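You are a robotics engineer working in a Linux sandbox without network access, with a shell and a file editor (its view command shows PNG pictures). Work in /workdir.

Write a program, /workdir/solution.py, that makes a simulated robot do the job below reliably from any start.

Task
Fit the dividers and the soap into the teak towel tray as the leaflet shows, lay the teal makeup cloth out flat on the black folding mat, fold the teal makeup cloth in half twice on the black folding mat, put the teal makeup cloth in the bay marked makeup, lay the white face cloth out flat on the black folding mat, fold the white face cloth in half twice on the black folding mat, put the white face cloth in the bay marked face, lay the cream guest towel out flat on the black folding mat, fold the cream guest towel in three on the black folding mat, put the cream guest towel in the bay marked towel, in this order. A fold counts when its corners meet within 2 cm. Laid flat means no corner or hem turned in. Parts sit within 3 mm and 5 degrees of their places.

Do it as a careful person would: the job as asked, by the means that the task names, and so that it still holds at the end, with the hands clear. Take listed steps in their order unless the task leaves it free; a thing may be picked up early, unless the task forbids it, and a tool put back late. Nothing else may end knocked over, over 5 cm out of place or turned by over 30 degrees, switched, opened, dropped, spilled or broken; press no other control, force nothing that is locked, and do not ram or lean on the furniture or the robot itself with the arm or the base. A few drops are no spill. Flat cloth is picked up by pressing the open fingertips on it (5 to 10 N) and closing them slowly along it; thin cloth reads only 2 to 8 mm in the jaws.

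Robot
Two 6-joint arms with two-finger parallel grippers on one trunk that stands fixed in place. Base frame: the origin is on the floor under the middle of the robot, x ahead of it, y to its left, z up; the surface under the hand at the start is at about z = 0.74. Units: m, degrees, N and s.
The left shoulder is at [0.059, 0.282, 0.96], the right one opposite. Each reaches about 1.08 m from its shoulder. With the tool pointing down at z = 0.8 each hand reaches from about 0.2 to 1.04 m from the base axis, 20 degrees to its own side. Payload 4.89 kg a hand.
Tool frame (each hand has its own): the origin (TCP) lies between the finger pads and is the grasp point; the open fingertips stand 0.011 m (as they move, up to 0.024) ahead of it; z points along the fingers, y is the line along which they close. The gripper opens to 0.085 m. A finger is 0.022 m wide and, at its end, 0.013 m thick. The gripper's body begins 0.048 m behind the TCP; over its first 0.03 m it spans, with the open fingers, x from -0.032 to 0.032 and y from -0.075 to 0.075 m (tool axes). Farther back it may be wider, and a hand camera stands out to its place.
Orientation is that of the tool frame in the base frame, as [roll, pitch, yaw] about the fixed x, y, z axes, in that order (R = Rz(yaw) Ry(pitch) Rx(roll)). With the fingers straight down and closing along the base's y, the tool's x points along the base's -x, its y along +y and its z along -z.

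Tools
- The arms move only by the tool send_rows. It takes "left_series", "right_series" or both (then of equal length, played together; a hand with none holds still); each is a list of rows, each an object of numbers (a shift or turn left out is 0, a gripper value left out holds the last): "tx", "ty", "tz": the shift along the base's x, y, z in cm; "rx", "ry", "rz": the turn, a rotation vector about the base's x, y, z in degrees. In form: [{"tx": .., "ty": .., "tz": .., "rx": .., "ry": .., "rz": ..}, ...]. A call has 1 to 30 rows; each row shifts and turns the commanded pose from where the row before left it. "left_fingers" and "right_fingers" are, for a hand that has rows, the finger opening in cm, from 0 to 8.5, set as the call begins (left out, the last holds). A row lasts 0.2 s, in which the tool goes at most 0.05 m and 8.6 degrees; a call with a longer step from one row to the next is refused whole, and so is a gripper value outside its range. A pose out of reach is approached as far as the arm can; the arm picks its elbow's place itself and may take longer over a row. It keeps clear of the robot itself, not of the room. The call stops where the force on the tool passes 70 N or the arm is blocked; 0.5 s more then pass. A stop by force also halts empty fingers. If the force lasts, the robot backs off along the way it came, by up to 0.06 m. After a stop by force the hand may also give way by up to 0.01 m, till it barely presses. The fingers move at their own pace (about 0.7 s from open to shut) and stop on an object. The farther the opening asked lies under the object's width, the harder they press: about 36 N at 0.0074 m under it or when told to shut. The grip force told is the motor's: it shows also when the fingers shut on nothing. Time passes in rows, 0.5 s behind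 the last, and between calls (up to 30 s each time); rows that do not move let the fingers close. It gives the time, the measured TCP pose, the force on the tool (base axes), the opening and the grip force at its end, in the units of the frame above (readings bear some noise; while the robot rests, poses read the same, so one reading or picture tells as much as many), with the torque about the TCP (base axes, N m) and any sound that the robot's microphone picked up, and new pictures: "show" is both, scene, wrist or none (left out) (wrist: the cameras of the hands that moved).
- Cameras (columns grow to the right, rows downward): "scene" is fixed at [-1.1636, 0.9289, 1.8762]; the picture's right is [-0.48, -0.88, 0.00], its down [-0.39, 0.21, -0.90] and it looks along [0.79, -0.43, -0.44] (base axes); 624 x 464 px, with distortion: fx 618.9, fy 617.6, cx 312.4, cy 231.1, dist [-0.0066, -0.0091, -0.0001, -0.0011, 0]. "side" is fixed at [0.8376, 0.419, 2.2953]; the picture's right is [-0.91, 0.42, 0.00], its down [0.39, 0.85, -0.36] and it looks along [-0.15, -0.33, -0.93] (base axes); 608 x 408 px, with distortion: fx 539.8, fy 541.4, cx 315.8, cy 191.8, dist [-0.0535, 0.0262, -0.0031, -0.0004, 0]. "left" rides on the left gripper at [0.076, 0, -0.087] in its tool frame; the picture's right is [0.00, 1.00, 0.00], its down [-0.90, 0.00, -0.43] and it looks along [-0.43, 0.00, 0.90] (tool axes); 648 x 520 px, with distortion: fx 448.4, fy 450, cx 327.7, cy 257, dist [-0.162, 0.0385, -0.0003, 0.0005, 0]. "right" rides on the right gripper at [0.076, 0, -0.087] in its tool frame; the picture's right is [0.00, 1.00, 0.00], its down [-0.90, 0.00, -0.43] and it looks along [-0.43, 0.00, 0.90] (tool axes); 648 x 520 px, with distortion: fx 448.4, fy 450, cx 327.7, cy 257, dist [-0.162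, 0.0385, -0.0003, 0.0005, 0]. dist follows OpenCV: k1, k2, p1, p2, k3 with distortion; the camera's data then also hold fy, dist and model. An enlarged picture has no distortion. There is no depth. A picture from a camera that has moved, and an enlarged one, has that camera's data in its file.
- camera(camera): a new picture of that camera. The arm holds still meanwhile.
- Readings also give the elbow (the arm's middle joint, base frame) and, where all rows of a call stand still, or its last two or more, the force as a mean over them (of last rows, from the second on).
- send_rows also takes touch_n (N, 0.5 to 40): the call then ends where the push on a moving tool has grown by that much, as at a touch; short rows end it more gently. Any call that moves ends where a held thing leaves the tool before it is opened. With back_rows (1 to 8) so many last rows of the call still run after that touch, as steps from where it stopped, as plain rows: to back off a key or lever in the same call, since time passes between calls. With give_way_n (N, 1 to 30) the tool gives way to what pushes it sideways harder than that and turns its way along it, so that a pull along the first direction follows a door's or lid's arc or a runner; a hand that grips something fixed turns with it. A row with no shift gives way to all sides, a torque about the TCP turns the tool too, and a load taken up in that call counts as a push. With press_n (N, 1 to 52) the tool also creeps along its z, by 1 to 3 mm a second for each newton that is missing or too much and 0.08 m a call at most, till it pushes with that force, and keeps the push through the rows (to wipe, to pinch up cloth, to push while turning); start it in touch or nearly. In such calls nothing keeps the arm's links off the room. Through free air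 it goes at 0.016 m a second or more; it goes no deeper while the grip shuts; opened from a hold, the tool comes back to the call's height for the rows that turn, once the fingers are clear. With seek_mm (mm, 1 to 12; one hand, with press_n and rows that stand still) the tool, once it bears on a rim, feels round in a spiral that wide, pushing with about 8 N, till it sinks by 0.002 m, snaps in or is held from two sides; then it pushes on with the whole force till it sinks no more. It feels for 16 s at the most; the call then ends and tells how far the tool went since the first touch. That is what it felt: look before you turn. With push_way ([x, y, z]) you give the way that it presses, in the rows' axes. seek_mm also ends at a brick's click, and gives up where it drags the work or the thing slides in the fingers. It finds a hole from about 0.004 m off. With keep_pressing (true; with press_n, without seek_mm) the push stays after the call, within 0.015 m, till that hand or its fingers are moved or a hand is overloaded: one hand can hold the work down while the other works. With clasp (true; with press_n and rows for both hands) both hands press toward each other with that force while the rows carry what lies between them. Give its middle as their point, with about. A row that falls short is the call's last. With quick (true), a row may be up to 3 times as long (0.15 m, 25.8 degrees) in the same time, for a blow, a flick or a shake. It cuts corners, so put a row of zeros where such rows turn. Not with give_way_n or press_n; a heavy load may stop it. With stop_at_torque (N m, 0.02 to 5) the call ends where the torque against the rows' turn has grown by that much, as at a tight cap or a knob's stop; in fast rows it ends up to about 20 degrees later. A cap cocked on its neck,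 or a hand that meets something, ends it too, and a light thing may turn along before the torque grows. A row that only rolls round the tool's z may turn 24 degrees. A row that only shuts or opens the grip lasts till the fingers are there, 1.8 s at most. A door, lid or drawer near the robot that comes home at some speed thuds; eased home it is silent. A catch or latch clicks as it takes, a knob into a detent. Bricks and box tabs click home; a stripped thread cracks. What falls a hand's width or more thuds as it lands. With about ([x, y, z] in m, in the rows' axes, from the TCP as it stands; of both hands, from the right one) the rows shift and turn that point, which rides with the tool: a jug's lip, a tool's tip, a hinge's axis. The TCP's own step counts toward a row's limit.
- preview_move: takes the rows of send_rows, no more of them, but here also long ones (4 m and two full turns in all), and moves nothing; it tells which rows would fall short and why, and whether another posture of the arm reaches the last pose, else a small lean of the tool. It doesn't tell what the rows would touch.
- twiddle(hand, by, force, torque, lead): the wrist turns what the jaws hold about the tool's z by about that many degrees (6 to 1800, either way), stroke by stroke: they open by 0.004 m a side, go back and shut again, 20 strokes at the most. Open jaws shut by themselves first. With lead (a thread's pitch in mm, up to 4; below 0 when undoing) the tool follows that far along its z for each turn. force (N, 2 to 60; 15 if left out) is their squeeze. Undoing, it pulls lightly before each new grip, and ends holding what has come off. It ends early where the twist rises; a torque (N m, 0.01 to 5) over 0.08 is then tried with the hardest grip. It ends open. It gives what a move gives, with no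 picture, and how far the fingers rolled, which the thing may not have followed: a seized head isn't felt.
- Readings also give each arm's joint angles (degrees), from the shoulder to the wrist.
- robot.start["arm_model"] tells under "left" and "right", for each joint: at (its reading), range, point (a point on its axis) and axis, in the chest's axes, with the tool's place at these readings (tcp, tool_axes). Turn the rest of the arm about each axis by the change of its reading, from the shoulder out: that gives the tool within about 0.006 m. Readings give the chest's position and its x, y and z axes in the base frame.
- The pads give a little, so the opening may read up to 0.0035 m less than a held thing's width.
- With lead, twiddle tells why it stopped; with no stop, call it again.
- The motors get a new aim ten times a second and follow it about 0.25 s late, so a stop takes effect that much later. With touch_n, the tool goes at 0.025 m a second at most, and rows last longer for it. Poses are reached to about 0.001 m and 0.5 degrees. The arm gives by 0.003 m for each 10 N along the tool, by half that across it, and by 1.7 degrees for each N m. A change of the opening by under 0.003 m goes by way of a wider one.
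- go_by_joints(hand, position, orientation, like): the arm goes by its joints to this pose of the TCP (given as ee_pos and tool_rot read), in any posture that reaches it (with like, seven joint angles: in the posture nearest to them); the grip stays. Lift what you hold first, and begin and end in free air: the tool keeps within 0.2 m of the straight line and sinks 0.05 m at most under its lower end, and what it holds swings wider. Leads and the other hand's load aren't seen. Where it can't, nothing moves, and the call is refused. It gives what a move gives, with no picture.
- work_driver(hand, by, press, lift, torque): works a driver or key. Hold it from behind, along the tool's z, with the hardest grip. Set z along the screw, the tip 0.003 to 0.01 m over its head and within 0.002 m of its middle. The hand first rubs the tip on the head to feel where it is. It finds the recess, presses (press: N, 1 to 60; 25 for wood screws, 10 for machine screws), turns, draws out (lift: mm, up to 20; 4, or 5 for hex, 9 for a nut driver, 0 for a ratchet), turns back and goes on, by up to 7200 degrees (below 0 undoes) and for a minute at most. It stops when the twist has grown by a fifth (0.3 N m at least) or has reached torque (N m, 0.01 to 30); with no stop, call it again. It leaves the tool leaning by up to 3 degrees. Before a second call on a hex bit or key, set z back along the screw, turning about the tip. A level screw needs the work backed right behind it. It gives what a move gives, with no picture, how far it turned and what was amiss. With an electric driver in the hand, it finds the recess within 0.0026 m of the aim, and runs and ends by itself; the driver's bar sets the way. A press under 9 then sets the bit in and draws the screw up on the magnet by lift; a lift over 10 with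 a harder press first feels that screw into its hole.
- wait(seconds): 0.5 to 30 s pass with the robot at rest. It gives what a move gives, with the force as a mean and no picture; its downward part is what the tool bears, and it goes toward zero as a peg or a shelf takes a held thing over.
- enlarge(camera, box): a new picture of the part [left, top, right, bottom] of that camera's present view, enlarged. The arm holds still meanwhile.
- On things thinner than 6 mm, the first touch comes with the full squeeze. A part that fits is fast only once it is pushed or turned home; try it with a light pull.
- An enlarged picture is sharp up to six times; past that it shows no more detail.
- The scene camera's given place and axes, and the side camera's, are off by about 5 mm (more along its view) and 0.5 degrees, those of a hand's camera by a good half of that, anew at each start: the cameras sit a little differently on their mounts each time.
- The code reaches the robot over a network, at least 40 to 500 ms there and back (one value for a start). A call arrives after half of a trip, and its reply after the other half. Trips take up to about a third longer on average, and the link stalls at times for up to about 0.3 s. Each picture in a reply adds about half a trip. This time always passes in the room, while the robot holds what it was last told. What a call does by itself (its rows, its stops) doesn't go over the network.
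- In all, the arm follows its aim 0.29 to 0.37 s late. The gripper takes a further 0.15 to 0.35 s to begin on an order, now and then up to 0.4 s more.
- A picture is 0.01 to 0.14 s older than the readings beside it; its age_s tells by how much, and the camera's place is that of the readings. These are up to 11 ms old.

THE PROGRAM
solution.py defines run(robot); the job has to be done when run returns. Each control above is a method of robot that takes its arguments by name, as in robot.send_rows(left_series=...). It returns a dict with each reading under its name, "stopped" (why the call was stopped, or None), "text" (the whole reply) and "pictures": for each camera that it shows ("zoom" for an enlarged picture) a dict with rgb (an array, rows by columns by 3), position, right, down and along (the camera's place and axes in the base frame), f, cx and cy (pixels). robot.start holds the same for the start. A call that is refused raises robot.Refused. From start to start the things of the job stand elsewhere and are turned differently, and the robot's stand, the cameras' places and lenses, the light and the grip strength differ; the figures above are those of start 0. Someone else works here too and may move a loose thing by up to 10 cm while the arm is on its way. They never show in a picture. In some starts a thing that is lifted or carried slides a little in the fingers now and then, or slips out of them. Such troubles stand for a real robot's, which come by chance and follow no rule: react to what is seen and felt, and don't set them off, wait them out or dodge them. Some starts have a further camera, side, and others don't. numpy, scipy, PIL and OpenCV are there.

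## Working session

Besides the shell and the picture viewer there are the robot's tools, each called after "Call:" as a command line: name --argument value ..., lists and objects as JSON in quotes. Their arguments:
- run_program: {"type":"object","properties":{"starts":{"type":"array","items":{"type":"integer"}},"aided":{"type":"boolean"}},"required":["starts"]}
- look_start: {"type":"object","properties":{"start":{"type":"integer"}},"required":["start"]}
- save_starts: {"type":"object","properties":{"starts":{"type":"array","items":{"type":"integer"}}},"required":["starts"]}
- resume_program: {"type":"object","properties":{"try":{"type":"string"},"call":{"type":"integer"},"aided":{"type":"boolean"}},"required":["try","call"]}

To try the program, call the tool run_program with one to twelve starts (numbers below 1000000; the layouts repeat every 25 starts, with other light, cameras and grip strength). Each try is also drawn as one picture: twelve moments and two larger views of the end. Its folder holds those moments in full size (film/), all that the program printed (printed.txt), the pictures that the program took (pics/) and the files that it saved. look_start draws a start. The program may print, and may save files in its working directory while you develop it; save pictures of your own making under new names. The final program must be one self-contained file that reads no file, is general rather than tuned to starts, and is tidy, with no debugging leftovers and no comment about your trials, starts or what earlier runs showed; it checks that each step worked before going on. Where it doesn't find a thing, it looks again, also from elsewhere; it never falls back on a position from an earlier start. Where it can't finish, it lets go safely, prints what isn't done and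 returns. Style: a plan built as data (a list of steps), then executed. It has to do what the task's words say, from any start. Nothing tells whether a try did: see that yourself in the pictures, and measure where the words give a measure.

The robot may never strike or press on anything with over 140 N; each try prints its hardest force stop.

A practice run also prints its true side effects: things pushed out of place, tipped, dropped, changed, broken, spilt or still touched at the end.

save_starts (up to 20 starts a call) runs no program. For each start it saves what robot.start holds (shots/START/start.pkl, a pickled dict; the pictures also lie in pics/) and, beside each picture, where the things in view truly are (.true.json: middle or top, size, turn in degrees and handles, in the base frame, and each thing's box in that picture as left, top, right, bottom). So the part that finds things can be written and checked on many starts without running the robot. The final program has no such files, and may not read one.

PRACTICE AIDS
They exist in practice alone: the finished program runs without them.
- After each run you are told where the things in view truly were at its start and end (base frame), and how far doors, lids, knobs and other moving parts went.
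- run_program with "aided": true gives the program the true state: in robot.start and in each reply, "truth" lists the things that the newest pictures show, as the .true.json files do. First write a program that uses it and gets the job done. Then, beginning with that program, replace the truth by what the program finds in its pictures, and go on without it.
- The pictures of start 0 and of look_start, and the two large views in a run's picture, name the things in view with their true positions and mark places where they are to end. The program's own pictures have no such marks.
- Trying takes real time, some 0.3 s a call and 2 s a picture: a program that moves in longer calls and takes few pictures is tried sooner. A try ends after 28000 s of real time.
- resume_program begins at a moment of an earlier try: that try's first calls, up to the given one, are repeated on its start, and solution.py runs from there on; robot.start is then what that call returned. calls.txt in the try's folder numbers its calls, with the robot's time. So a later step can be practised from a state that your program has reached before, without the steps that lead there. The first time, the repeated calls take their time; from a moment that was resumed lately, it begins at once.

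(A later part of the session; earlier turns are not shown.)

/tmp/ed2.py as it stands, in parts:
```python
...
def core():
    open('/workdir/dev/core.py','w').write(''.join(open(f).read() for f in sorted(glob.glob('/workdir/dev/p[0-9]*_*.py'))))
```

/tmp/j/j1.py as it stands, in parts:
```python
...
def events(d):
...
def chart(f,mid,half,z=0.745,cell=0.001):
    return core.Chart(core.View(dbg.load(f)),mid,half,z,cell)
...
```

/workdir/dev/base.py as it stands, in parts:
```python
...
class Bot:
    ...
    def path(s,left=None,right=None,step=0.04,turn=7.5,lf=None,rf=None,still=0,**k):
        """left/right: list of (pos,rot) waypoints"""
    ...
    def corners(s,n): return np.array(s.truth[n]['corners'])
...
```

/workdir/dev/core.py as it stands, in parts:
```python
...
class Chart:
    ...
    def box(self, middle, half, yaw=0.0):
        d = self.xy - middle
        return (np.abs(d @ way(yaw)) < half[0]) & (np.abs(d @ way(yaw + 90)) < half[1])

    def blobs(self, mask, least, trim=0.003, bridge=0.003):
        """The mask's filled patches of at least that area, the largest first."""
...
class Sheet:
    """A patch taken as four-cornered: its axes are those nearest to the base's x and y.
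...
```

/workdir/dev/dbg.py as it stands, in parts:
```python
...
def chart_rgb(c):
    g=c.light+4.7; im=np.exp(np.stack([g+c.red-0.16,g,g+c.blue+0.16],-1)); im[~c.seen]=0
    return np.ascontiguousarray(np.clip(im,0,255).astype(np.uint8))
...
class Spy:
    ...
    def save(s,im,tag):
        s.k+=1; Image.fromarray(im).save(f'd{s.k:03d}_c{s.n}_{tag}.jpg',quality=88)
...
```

View /workdir/v/a.png

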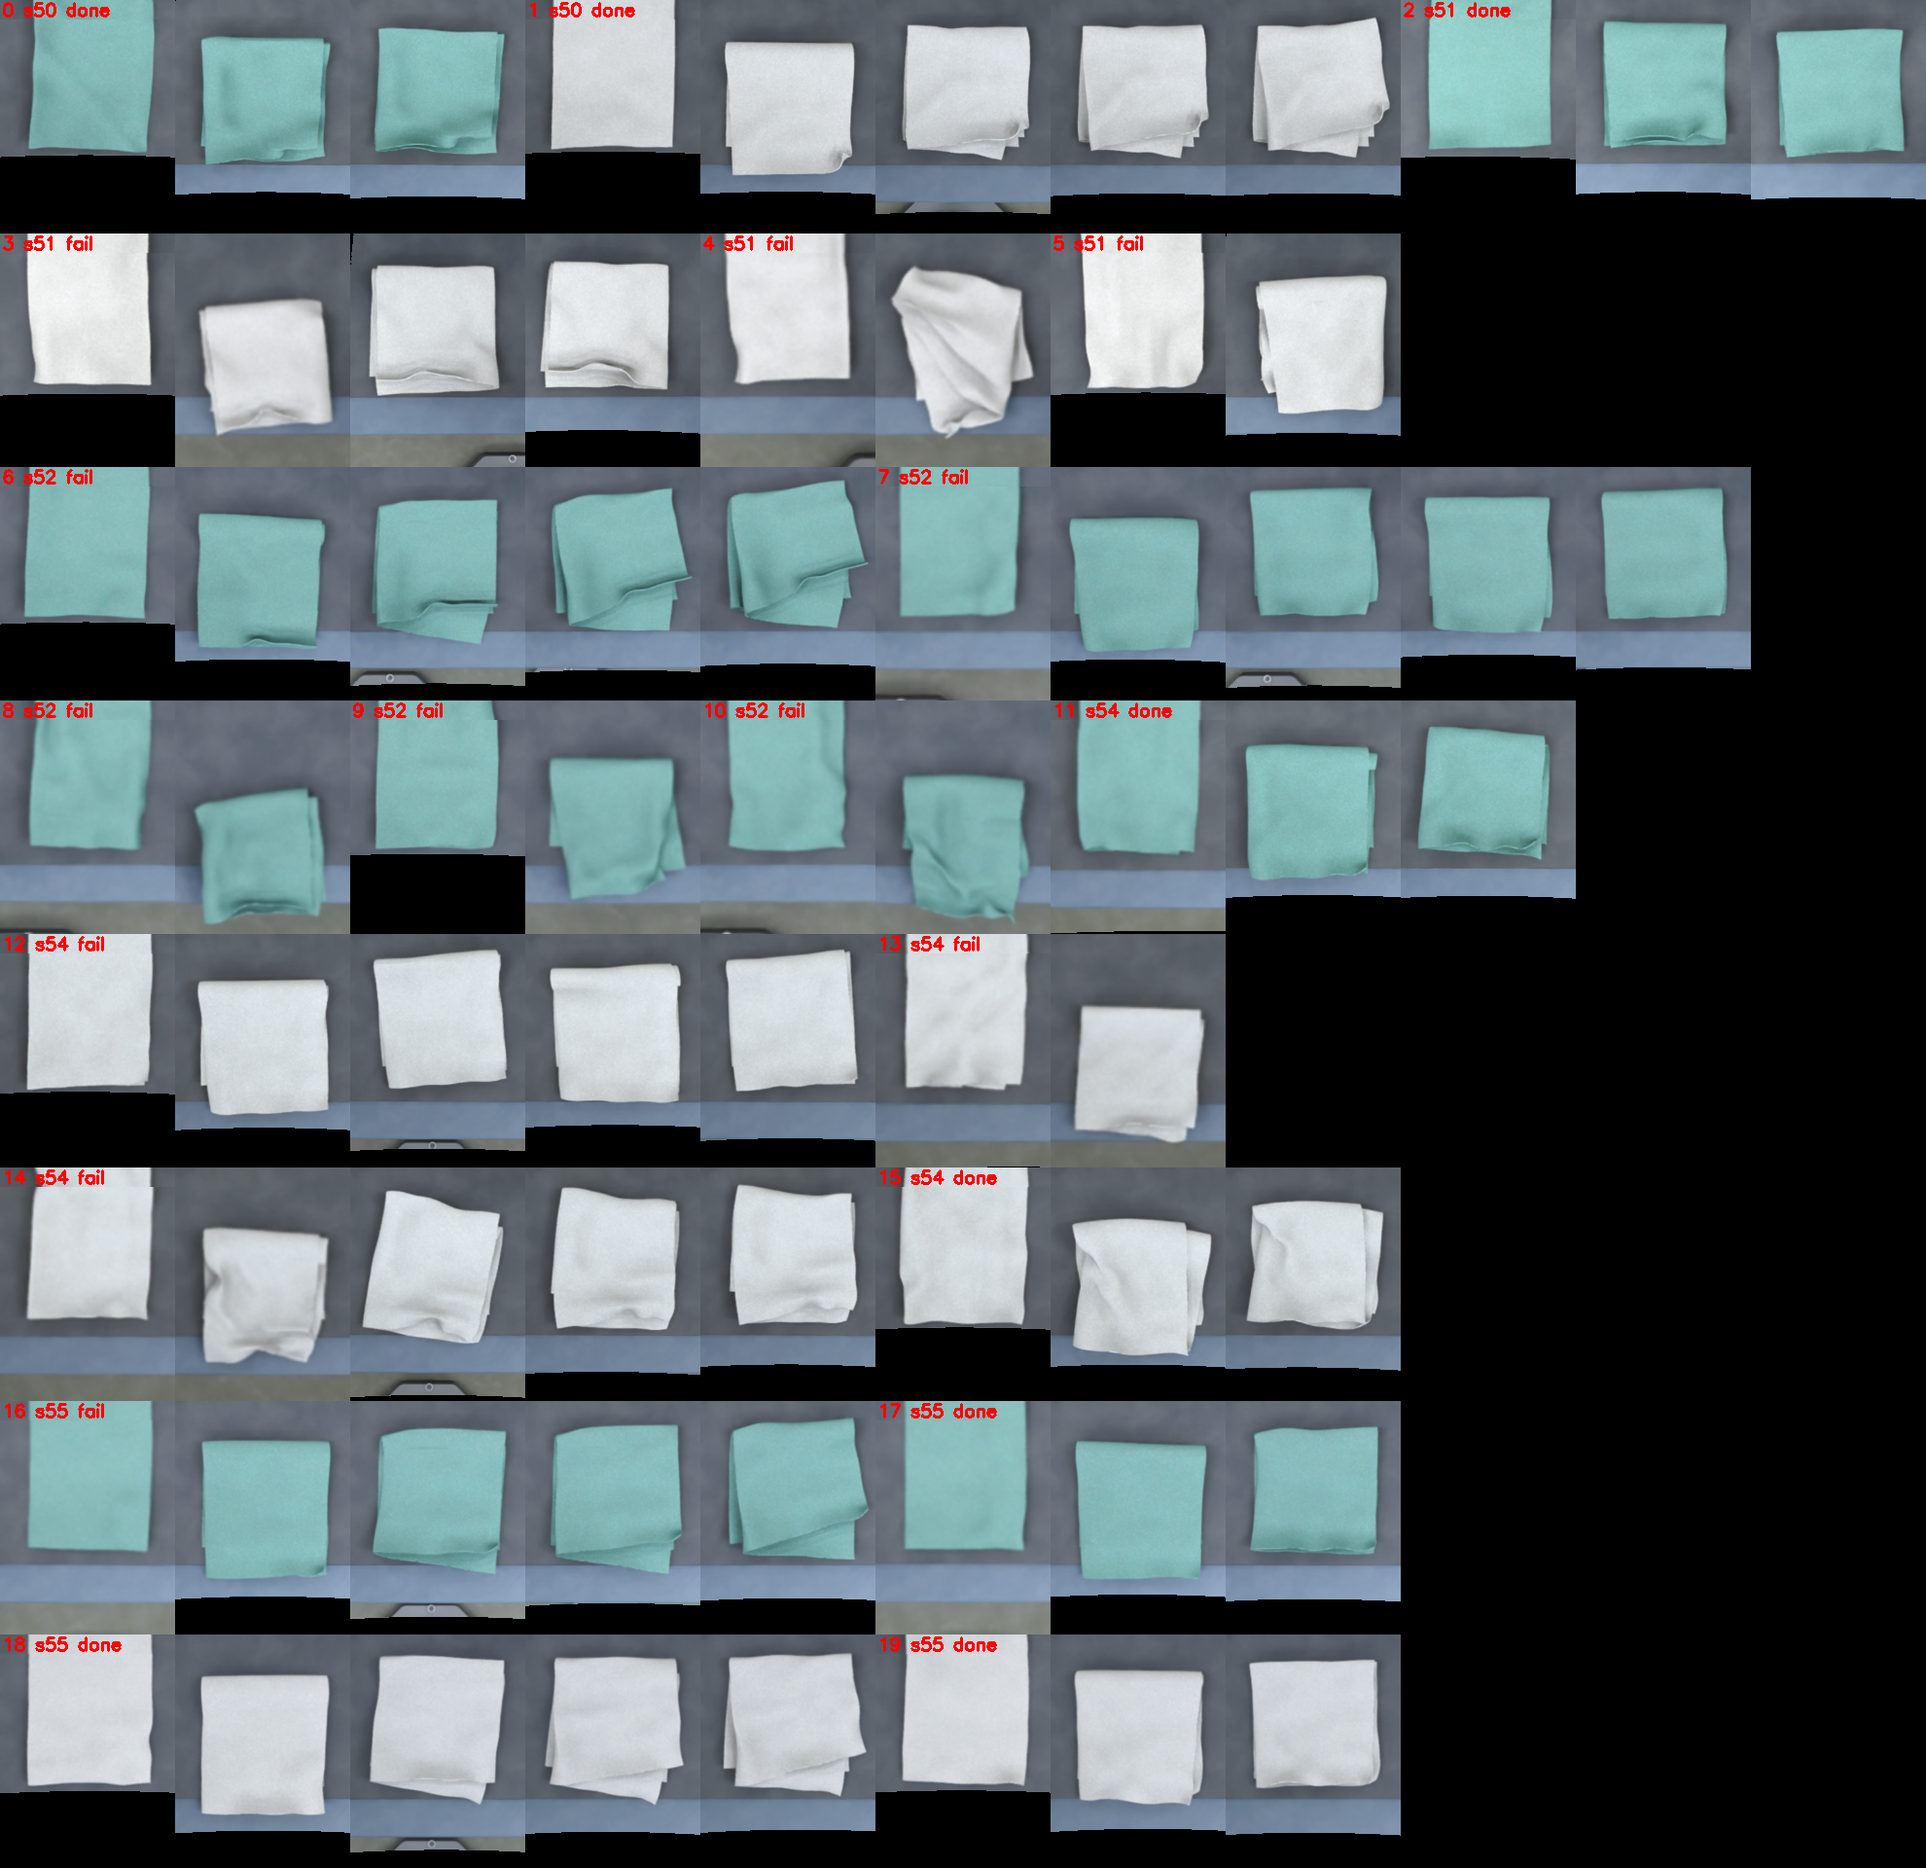

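View /workdir/v/b.png

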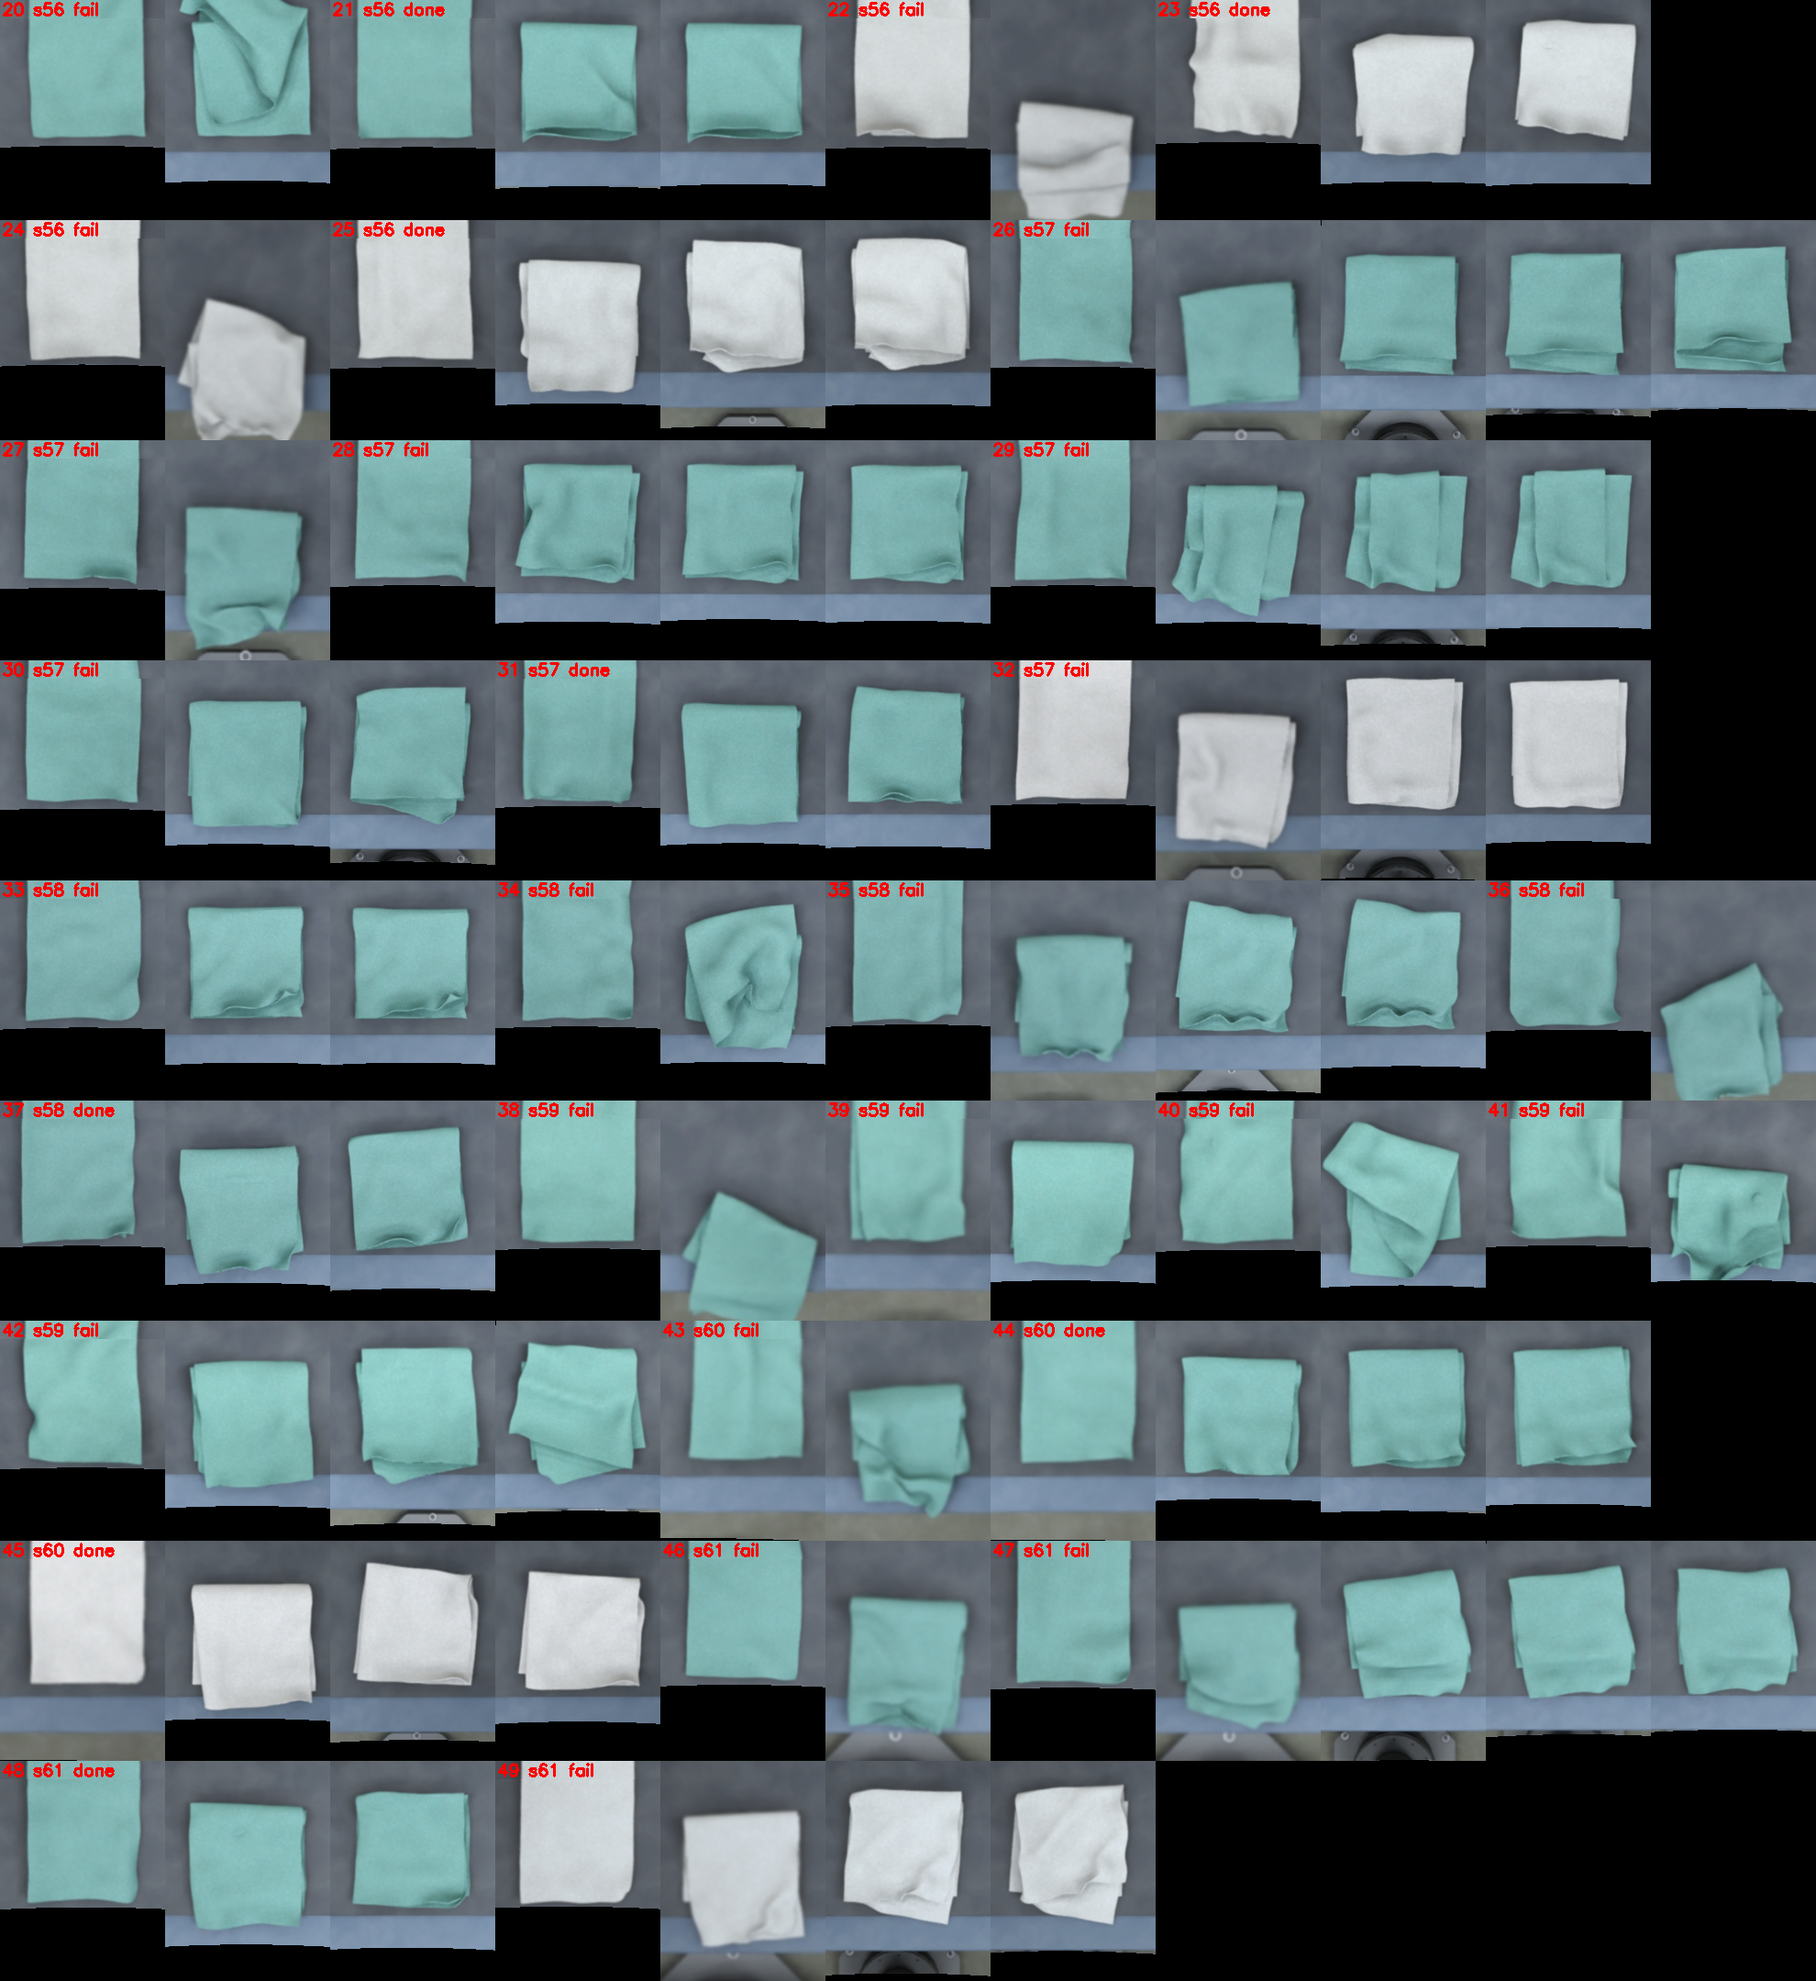

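```bash
cd /workdir/dev; for f in old_p5*.txt; do echo "== $f"; grep -A2 -E "def (fold_again|fold_end|fold_over|smooth|fold_second|unroll|flatten|pat)" $f | grep -E 'def |"""' | cut -c1-170; done; grep -h -E "VAR|variant" driver017.txt driver021.txt driver022.txt driver023.txt | cut -c1-260 | head -20; grep -h -A22 "def fold_again" old_p5i.txt | cut -c1-170; grep -h -A22 "def fold_again" old_p5f.txt | cut -c1-170
```

```text
== old_p5.txt
== old_p5b.txt
== old_p5c.txt
    def fold_over(self, sheet, open_side, opening):
        """Scoops up both layers of the far end and lays them on the near end."""
== old_p5d.txt
    def fold_over(self, sheet, open_side, opening):
        """Scoops up both layers of the far end and lays them on the near end."""
== old_p5e.txt
    def smooth(self, sheet, corner):
        """Pins the cloth's middle with one hand and strokes a corner outward with the other."""
    def fold_over(self, sheet, open_side, opening):
        """Scoops up both layers of the far end and lays them on the near end."""
== old_p5f.txt
    def smooth(self, sheet, corner):
        """Pins the cloth's middle with one hand and strokes a corner outward with the other."""
    def fold_over(self, sheet, open_side, opening):
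        """Scoops up both layers of the far end and lays them on the near end."""
== old_p5g.txt
    def patch(self, chart, cloth):
        """The largest patch of the cloth's colour, leaving out the leaflet, the soap and the cloths in their bays."""
    def fold_again(self, cloth):
        """Scoops up both layers of the far end and lays them on the near end."""
== old_p5h.txt
    def patch(self, chart, cloth):
        """The largest patch of the cloth's colour, leaving out the leaflet, the soap and the cloths in their bays."""
    def fold_again(self, cloth):
        """Scoops up both layers of the far end and lays them on the near end."""
== old_p5i.txt
    def patch(self, chart, cloth):
        """The largest patch of the cloth's colour, leaving out the leaflet, the soap and the cloths in their bays."""
    def fold_again(self, cloth):
        """Scoops up both layers of the far end and lays them down short of the near end, onto which they unroll."""
VAR=[dict(FOLD_SCOOP=0.052,FOLD_BRUSH=0.009,FOLD_SKEW=0.0),
        v=VAR[k[0]%len(VAR)]; k[0]+=1; core.__dict__.update(v); spy.say('VAR',v); dbg.TAG[0]='flat'; return half(w,cloth)
VAR=[dict(FOLD_BRUSH=0.012),dict(FOLD_BRUSH=0.0105),dict(FOLD_BRUSH=0.008),dict(FOLD_BRUSH=0.0115),dict(FOLD_BRUSH=0.010)]
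        v=VAR[k[0]%len(VAR)]; k[0]+=1; core.__dict__.update(v); spy.say('VAR',v); dbg.TAG[0]='flat'; return half(w,cloth)
    def fold_again(self, cloth):
        """Scoops up both layers of the far end and lays them down short of the near end, onto which they unroll."""
        sheet, hand = self.seen_halved(cloth), self.better_hand
        f, depth, yaw = -sheet.x, scoop_depth(FOLD_SCOOP), heading(sheet.x) - 90 * SIDE[hand]
        far, near = (np.mean([sheet.blob.exit(sheet.middle + s * 0.048 * sheet.y, d) for s in (1, -1)], 0) for d in (-f, f))
        start, end = far + depth * f, near - (depth + 0.018) * f
        rise = 0.45 * np.linalg.norm(end - start) + 0.004
        arc = [leaned(hand, pose(start + t * (end - start), MAT + z, yaw), way(yaw))
               for t, z in ((0, 0), (0.15, 0.72 * rise), (0.48, 1.05 * rise), (0.8, 0.72 * rise), (1, 0.016))]
        note("again", [q[3:] for q in arc])
        self.pinch({hand: arc[0]}, FOLD_SCOOP, f, 2.5, 3)
        self.arms.go({hand: arc[1:]}, speed=0.1)
        self.brush_out(f)
        self.places[cloth] = (sheet.middle + near) / 2
        snap(None, "fold2")
        for slides in range(4):
            folded = Sheet(self.look(cloth, 0.3))
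            over = overshoot(sheet, folded)
            note("OVER", slides, 1000 * over, 1000 * folded.sides, 1000 * (folded.middle - self.mat))
            if np.abs(over).max() < 0.008 + 0.002 * slides:
                return f"ends {millimetres(over)} apart, sides {millimetres(self.seen_folded(cloth).sides)}"
            if slides == 3 or np.abs(over).max() > 0.055 or not folded.measures(cloth.folded, 0.03):
                raise Undone(f"its ends are {millimetres(over)} apart and its sides {millimetres(folded.sides)}")
```

```bash
cd /tmp/j; cat > j5.py <<'EOF'
from j1 import *
d='/workdir/runs/026_start53'; ev=events(d); ims=[]
for e in ev[1:5]:
    for f,n,t in e[4][:4]:
        im=cv2.resize(np.array(Image.open(f).convert('RGB')),(389,312)); cv2.putText(im,f'{n} {t}',(2,16),0,0.6,(255,0,0),2); ims.append(im)
ims=ims[:15]
while len(ims)%5: ims.append(ims[0]*0)
Image.fromarray(np.vstack([np.hstack(ims[i:i+5]) for i in range(0,len(ims),5)])).save('/workdir/v/a.png')
EOF
python j5.py; sed -n 20,62p /workdir/runs/026_start53/calls.txt | tr '\n' ';'; cat /workdir/runs/026_start59/printed.txt | head -6
```

```text
20 32.8 s camera;21 35.3 s send_rows;22 35.5 s camera;23 40.7 s send_rows;24 41.0 s camera;25 44.8 s send_rows;26 45.0 s camera;27 47.0 s send_rows;28 49.1 s send_rows;29 50.5 s send_rows;30 52.2 s send_rows;31 55.9 s send_rows;32 57.2 s send_rows;33 58.5 s send_rows;34 59.8 s send_rows;35 61.0 s send_rows;36 62.5 s send_rows;37 65.0 s send_rows;38 68.7 s send_rows;39 69.7 s send_rows;40 71.6 s send_rows;41 73.3 s send_rows;42 74.7 s send_rows;43 76.2 s send_rows;44 77.2 s send_rows;45 78.5 s send_rows;46 81.9 s send_rows;47 82.3 s camera;48 86.7 s send_rows;49 86.9 s camera;50 91.5 s send_rows;51 91.7 s camera;52 96.4 s send_rows;53 96.6 s camera;54 99.2 s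 send_rows;55 101.3 s send_rows;56 102.8 s send_rows;57 104.4 s send_rows;58 106.6 s send_rows;59 108.0 s send_rows;60 109.1 s send_rows;61 110.4 s send_rows;62 113.1 s send_rows;24 s, done: find the mat and calibrate the hand cameras
80 s, done: fit the long divider
132 s, done: fit the short divider
151 s, failed: fit the soap: the soap is not between the fingers
216 s, done: fit the soap
333 s, done: lay the teal makeup cloth out flat (4 moves, sides 248, 245, 246, 244 mm, corners rounded by 6, 3, 7, 3 mm, 97 % of its area)
```

View /workdir/v/a.png

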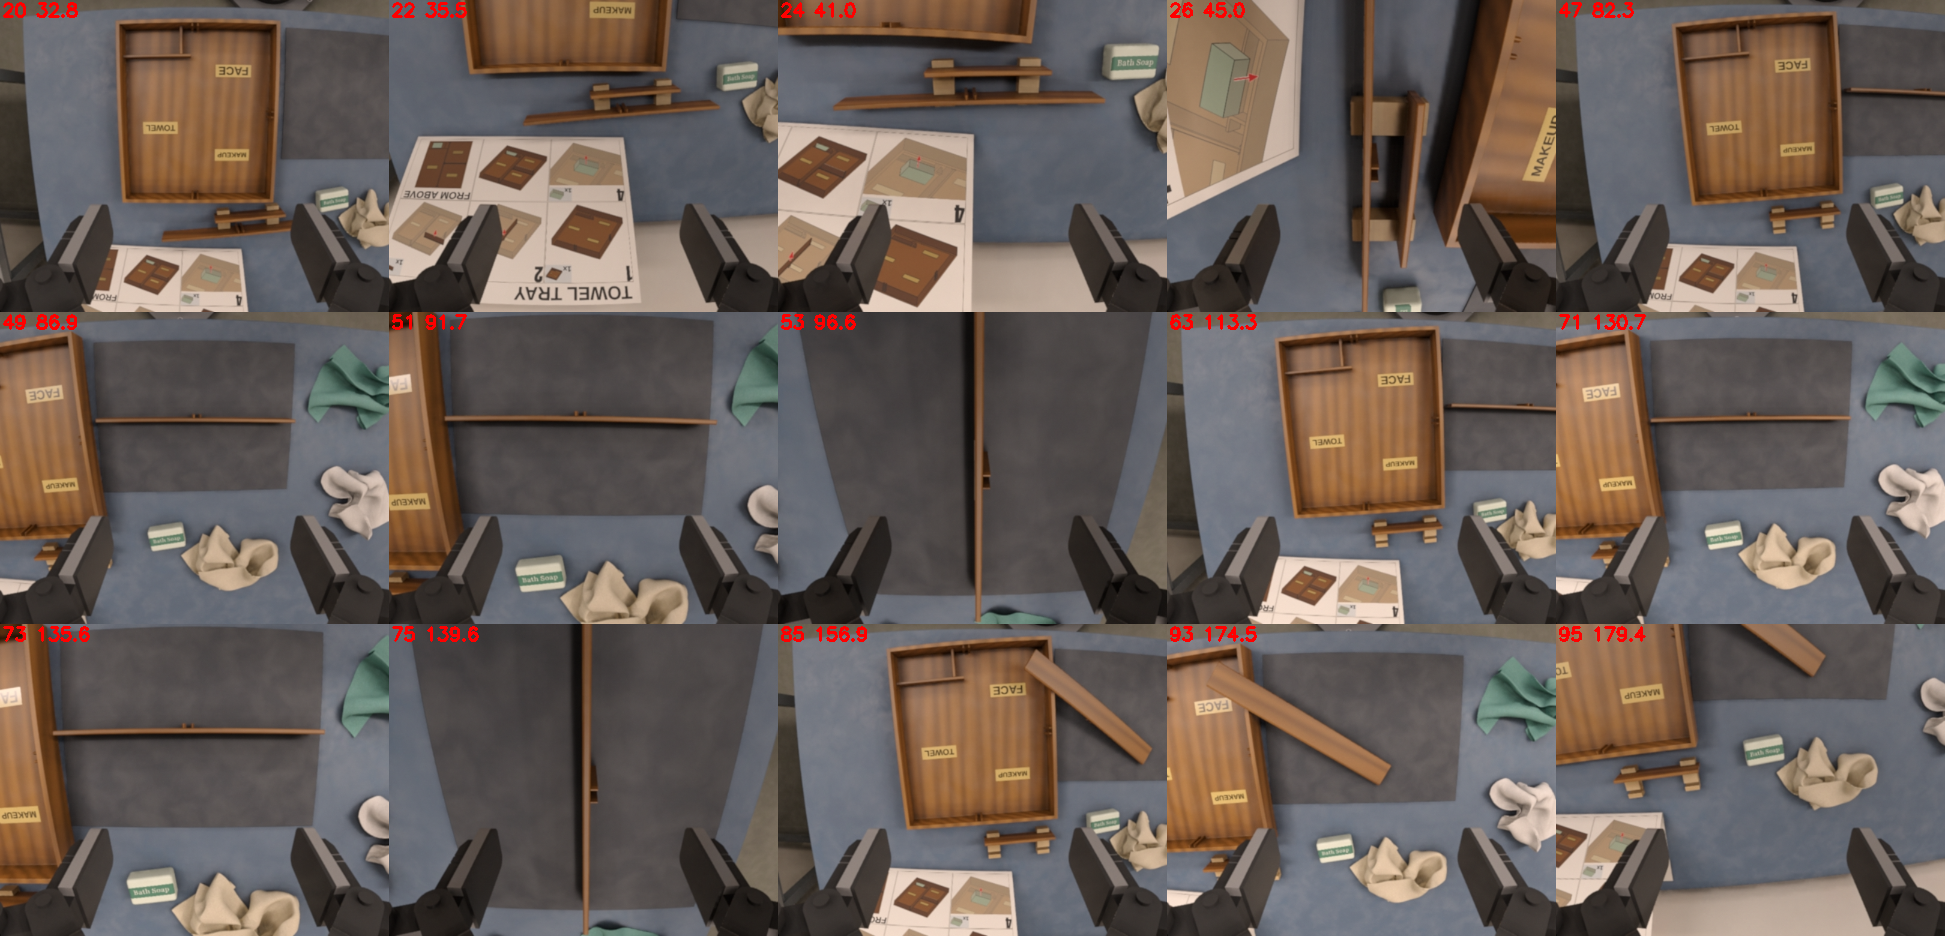

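```bash
cd /tmp/j; cat > j6.py <<'EOF'
import glob,re,os,numpy as np,cv2
from PIL import Image
T=[]
for d in sorted(glob.glob('/workdir/runs/02[1234]_start*')):
    if not os.path.exists(d+'/log.txt'): continue
    n=0; var=None; marks=[]
    for l in open(d+'/log.txt'):
        if l[0].isdigit(): n=int(l.split()[0])
        if l.startswith('# VAR') and 'BRUSH' in l: var=float(re.search(r"FOLD_BRUSH': ([\d.]+)",l)[1])
        if l.startswith('# OVER 0'): marks.append((n,var,l.split(']')[0][9:]))
    for n,var,o in marks:
        f=glob.glob(d+f'/d*_c{n}_*.jpg')
        if f and var:
            im=np.array(Image.open(f[0]))[240-110:240+90,360-90:360+90][::-1,::-1]; im=np.clip(im*1.2,0,255).astype(np.uint8).copy()
            cv2.putText(im,f'{1000*var:.1f} '+' '.join(f'{float(x):.0f}' for x in o.strip('[ ').split()),(2,14),0,0.55,(255,0,0),2); T.append((var,im))
T.sort(key=lambda t:-t[0]); print(len(T),[t[0] for t in T]); ims=[t[1] for t in T][:44]
while len(ims)%11: ims.append(ims[0]*0)
Image.fromarray(np.vstack([np.hstack(ims[i:i+11]) for i in range(0,len(ims),11)])).save('/workdir/v/a.png')
EOF
python j6.py; grep -h "near - (depth\|FOLD_BRUSH" /workdir/dev/old_p5[gh].txt | cut -c1-200
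```

```text
18 [0.012, 0.012, 0.012, 0.012, 0.0115, 0.0115, 0.0115, 0.0115, 0.0105, 0.0105, 0.0105, 0.0105, 0.01, 0.01, 0.01, 0.008, 0.008, 0.008]
FOLD_BRUSH = 0.009
        self.brush_out(f, FOLD_BRUSH)
FOLD_BRUSH = 0.011
        self.brush_out(f, FOLD_BRUSH)
```

View /workdir/v/a.png

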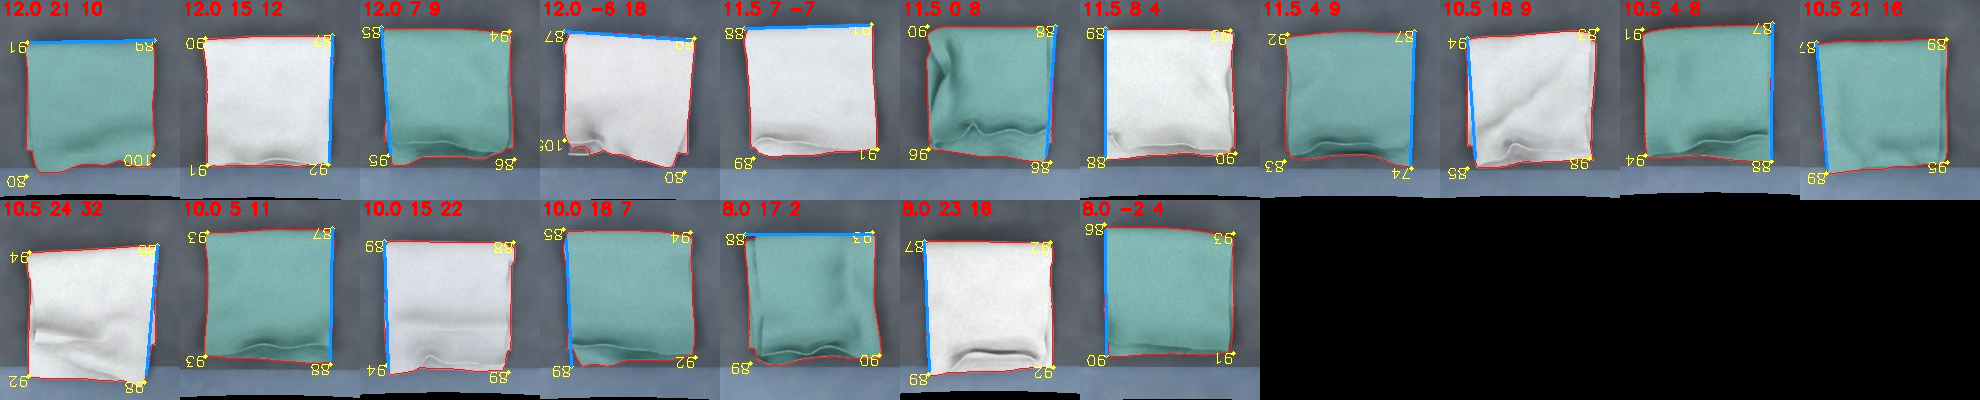

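```bash
cd /workdir; grep -h -A12 "def fold_again" dev/old_p5h.txt | sed -n 3,12p | cut -c1-170; grep -A8 "def brush_out" dev/old_p5h.txt | cut -c1-170; cd /tmp/j; cat > j7.py <<'EOF'
import glob,re,os
R=[]
for d in sorted(glob.glob('/workdir/runs/02[345]_start*')):
    if not os.path.exists(d+'/log.txt'): continue
    w=None;c=''
    for l in open(d+'/log.txt'):
        if l.startswith('# CLOTH'): c=l.split()[2]
        if l.startswith('# pinched 0.052') or l.startswith('# pinched 0.062'): w=re.search(r"', ([\d.]+),",l)[1]
        if l.startswith('# OVER 0'):
            v=[float(x) for x in re.findall(r'-?\d+\.\d*',l)]; R.append((c,w,[round(x) for x in v[:6]]))
for c in('teal','white'): print(c,'; '.join(f"{w[3:]}:{'BAD'+str(v) if max(v[2:])>150 else 'ok'}" for cc,w,v in sorted(R) if cc==c))
EOF
python j7.py; tail -n 22 /workdir/runs/026_start61/calls.txt | tr '\n' ';'; cat > j8.py <<'EOF'
from j1 import *
d='/workdir/runs/026_start61'; ev=events(d); ims=[]
calls=[l.split() for l in open(d+'/calls.txt')]
for e in ev:
    if e[0] in(301,755,1459):
        P=e[4]
        for (f,n,t),nx in zip(P,P[1:]+[(0,len(calls),0)]):
            im=dbg.chart_rgb(chart(f,np.array((.495,-.07)),(0.24,0.3),cell=0.003))[::-1,::-1].copy(); cv2.putText(im,f'{n} {t:.0f} +{nx[1]-n}',(2,14),0,0.55,(255,0,0),2); ims.append(im)
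print(len(ims)); ims=ims[:40]
while len(ims)%9: ims.append(ims[0]*0)
Image.fromarray(np.vstack([np.hstack(ims[i:i+9]) for i in range(0,len(ims),9)])).save('/workdir/v/a.png')
EOF
python j8.py
```

```text
        sheet, hand = self.seen_halved(cloth), self.better_hand
        f, depth, yaw = -sheet.x, scoop_depth(FOLD_SCOOP), heading(sheet.x) - 90 * SIDE[hand]
        far, near = (np.mean([sheet.blob.exit(sheet.middle + s * 0.048 * sheet.y, d) for s in (1, -1)], 0) for d in (-f, f))
        start, end = far + depth * f, near - depth * f
        rise = 0.45 * np.linalg.norm(end - start)
        arc = [leaned(hand, pose(start + t * (end - start), MAT + z, yaw), way(yaw))
               for t, z in ((0, 0), (0.15, 0.72 * rise), (0.48, 1.05 * rise), (0.8, 0.72 * rise), (1, 0.016))]
        note("again", [q[3:] for q in arc])
        self.pinch({hand: arc[0]}, FOLD_SCOOP, f, 2.5, 3)
        self.arms.go({hand: arc[1:]}, speed=0.1)
    def brush_out(self, forward, height, opening=0.05):
        """Lets go of a hem and strokes it forward with the rear fingertips, so that it unrolls."""
        low = {h: np.r_[q[:2], MAT + height + edge_drop(q) - drawn_back(opening), q[3:]] for h, q in self.arms.aim.items()}
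        hands = self.release(opening)
        self.arms.go({h: [low[h], leaned(h, shifted(low[h], (opening + 0.015) * forward))] for h in hands}, speed=0.06)
        self.rise(hands)

    def lay_crease(self, route, forward):
        """Pinches up a crease, takes it along a route of four legs and draws the fingers off it."""
660 1651.3 s send_rows;661 1653.0 s send_rows;662 1654.5 s send_rows;663 1656.8 s send_rows;664 1661.4 s send_rows;665 1665.9 s send_rows;666 1671.7 s send_rows;667 1673.6 s send_rows;668 1675.7 s send_rows;669 1677.5 s send_rows;670 1682.8 s send_rows;671 1682.9 s camera;672 1688.8 s send_rows;673 1690.3 s send_rows;674 1691.6 s send_rows;675 1693.0 s send_rows;676 1694.5 s send_rows;677 1695.5 s send_rows;678 1698.2 s send_rows;679 1699.7 s send_rows;680 1700.6 s send_rows;681 1701.5 s send_rows;30Traceback (most recent call last):
  File "/tmp/j/j7.py", line 11, in <module>
    for c in('teal','white'): print(c,'; '.join(f"{w[3:]}:{'BAD'+str(v) if max(v[2:])>150 else 'ok'}" for cc,w,v in sorted(R) if cc==c))
                                                                                                                    ~~~~~~^^^
TypeError: '<' not supported between instances of 'str' and 'NoneType'
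```

View /workdir/v/a.png

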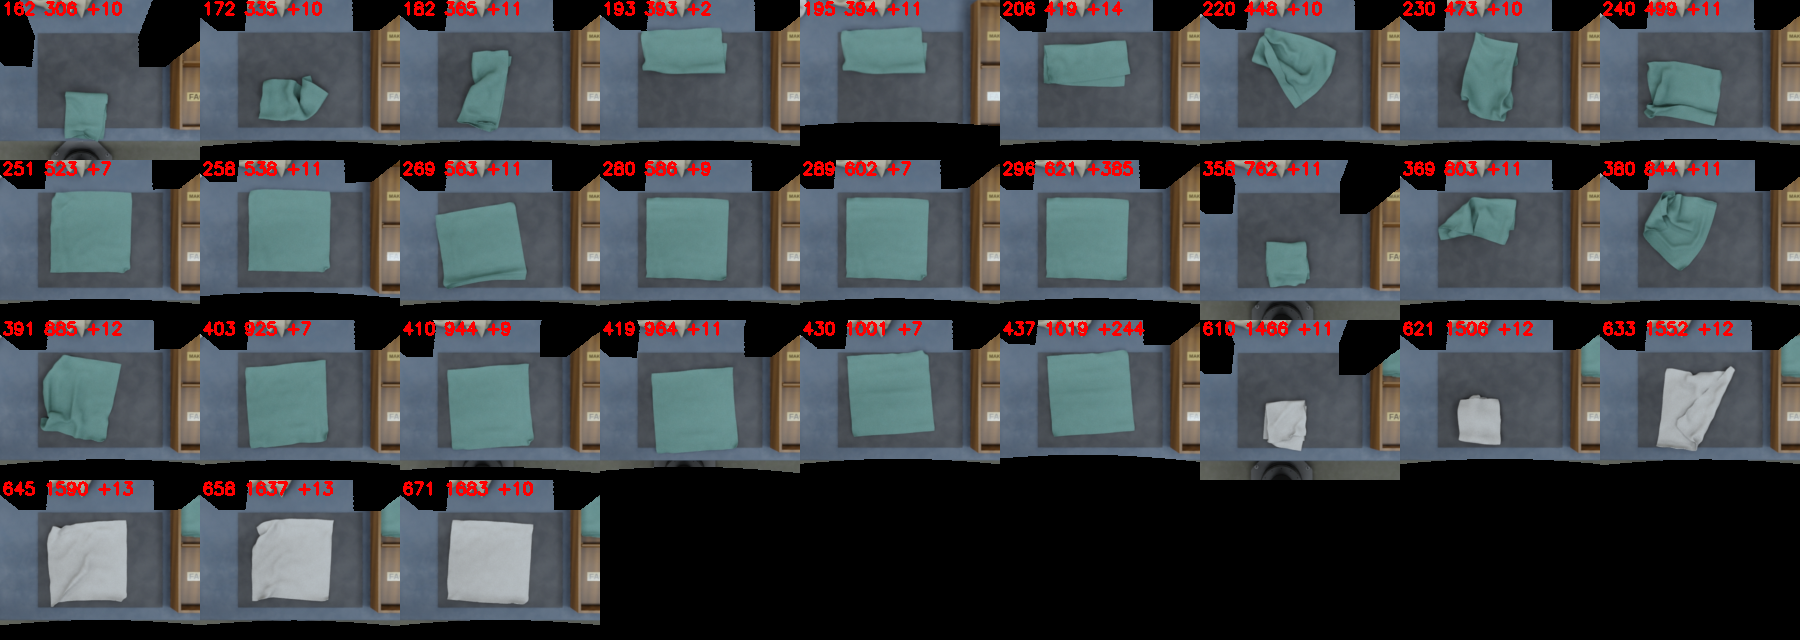

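```bash
cd /workdir/runs/026_start61; sed -n '251,258p;280,296p;403,419p;430,437p' calls.txt | awk '{printf "%s:%.1f%s ", $1, $2-p, ($4=="camera"?"C|":""); p=$2}'; echo; cd /tmp/j; sed -i 's/sorted(R)/sorted(r for r in R if r[1])/' j7.py; python j7.py; cat > j9.py <<'EOF'
from j1 import *
d='/workdir/runs/026_start61'; P={n:f for e in events(d) for f,n,t in e[4]}; ims=[]
for n in (251,258,280,289,296,403,410,419,430,437,671):
    c=chart(P[n],np.array((.495,-.07)),(0.24,0.3)); cl=core.TEAL if n<500 else core.WHITE
    b=c.blobs(cl.colour(c)&c.box(np.array((.495,-.07)),(.17,.2)),0.005)[0]; s=core.Sheet(b); print(n,s.turned,(1000*s.blunt).round(),s.tips.round(),s.corners[2].round(3))
    ims.append(cv2.resize(dbg.chart_rgb(chart(P[n],s.corners[2]+(0.02,0.02),(0.04,0.04),cell=0.0005))[::-1,::-1].copy(),None,fx=1,fy=1))
Image.fromarray(np.hstack(ims)).save('/workdir/v/a.png')
EOF
python j9.py
```

```text
251:522.7C| 252:4.0 253:1.3 254:1.3 255:4.2 256:1.1 257:3.8 258:0.1C| 280:47.7C| 281:2.6 282:1.4 283:1.3 284:1.4 285:1.4 286:0.9 287:2.9 288:4.3 289:0.1C| 290:5.7 291:1.3 292:2.0 293:2.7 294:1.8 295:5.3 296:0.1C| 403:303.7C| 404:5.5 405:1.4 406:1.3 407:3.7 408:1.8 409:5.3 410:0.1C| 411:5.6 412:1.3 413:1.8 414:1.5 415:1.5 416:0.9 417:2.7 418:4.6 419:0.2C| 430:36.4C| 431:5.4 432:1.3 433:1.4 434:3.5 435:1.7 436:5.0 437:0.0C| 
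teal 025:ok; 028:ok; 028:ok; 029:ok; 029:BAD[36, 45, 125, 118, 153, 129]; 029:BAD[44, 33, 155, 121, 119, 128]; 03:ok; 031:ok; 031:ok; 032:ok; 032:BAD[52, 56, 122, 114, 166, 127]; 032:ok; 033:BAD[48, 57, 131, 122, 151, 125]; 033:BAD[66, 39, 158, 112, 124, 132]; 034:ok; 034:ok; 034:ok; 034:ok; 035:ok; 035:ok; 035:ok; 035:BAD[25, 56, 122, 115, 157, 136]; 035:BAD[34, 49, 115, 125, 159, 129]; 036:ok; 036:ok; 036:ok; 036:ok; 037:ok; 037:ok; 037:ok; 037:ok; 038:ok; 038:ok; 039:ok; 04:ok; 041:ok; 042:BAD[40, 44, 129, 121, 154, 129]; 049:BAD[35, 48, 126, 128, 157, 127]; 05:ok; 052:ok; 057:ok; 061:ok; 072:ok; 074:ok; 078:ok; 083:ok; 102:BAD[-42, -160, 143, 114, 203, 153]; 107:BAD[-12, -67, 125, 126, 161, 127]; 111:ok; 115:BAD[-2, -130, 125, 120, 189, 146]; 117:ok
white 029:ok; 031:ok; 031:ok; 031:ok; 031:ok; 032:ok; 032:ok; 034:ok; 035:ok; 036:ok; 036:ok; 036:BAD[59, 38, 153, 120, 128, 130]; 037:ok; 037:ok; 038:ok; 039:ok; 042:ok; 045:ok; 05:ok; 059:ok; 067:ok; 067:ok; 068:ok; 072:ok; 079:ok; 11:BAD[17, 60, 113, 108, 201, 156]; 123:BAD[-1, -99, 123, 120, 167, 139]
251 [ True False False False] [13.  2.  8.  6.] [129. 104. 128. 111.] [ 0.397 -0.161]
258 [ True False False False] [10.  0. 10.  4.] [136. 104. 128. 111.] [ 0.398 -0.159]
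280 [False False  True False] [5. 0. 6. 6.] [118.  93. 139. 124.] [ 0.371 -0.15 ]
289 [False False  True False] [ 4.  1. 11.  5.] [112.  93. 132. 119.] [ 0.372 -0.151]
296 [False False False False] [5. 1. 5. 5.] [117.  97. 127. 117.] [ 0.372 -0.151]
403 [False False  True False] [4. 5. 7. 2.] [123. 120. 134. 108.] [ 0.373 -0.156]
410 [False False  True False] [ 3.  5. 12.  2.] [114. 125. 134. 109.] [ 0.359 -0.172]
419 [False False  True False] [3. 5. 7. 2.] [115. 127. 141. 104.] [ 0.349 -0.187]
430 [False False False  True] [3. 5. 3. 8.] [100. 122. 114. 142.] [ 0.4   -0.174]
437 [False False False False] [3. 5. 2. 4.] [ 99. 120. 115. 136.] [ 0.4   -0.174]
671 [False False  True False] [5. 5. 8. 2.] [114.  93. 141. 106.] [ 0.36  -0.155]
```

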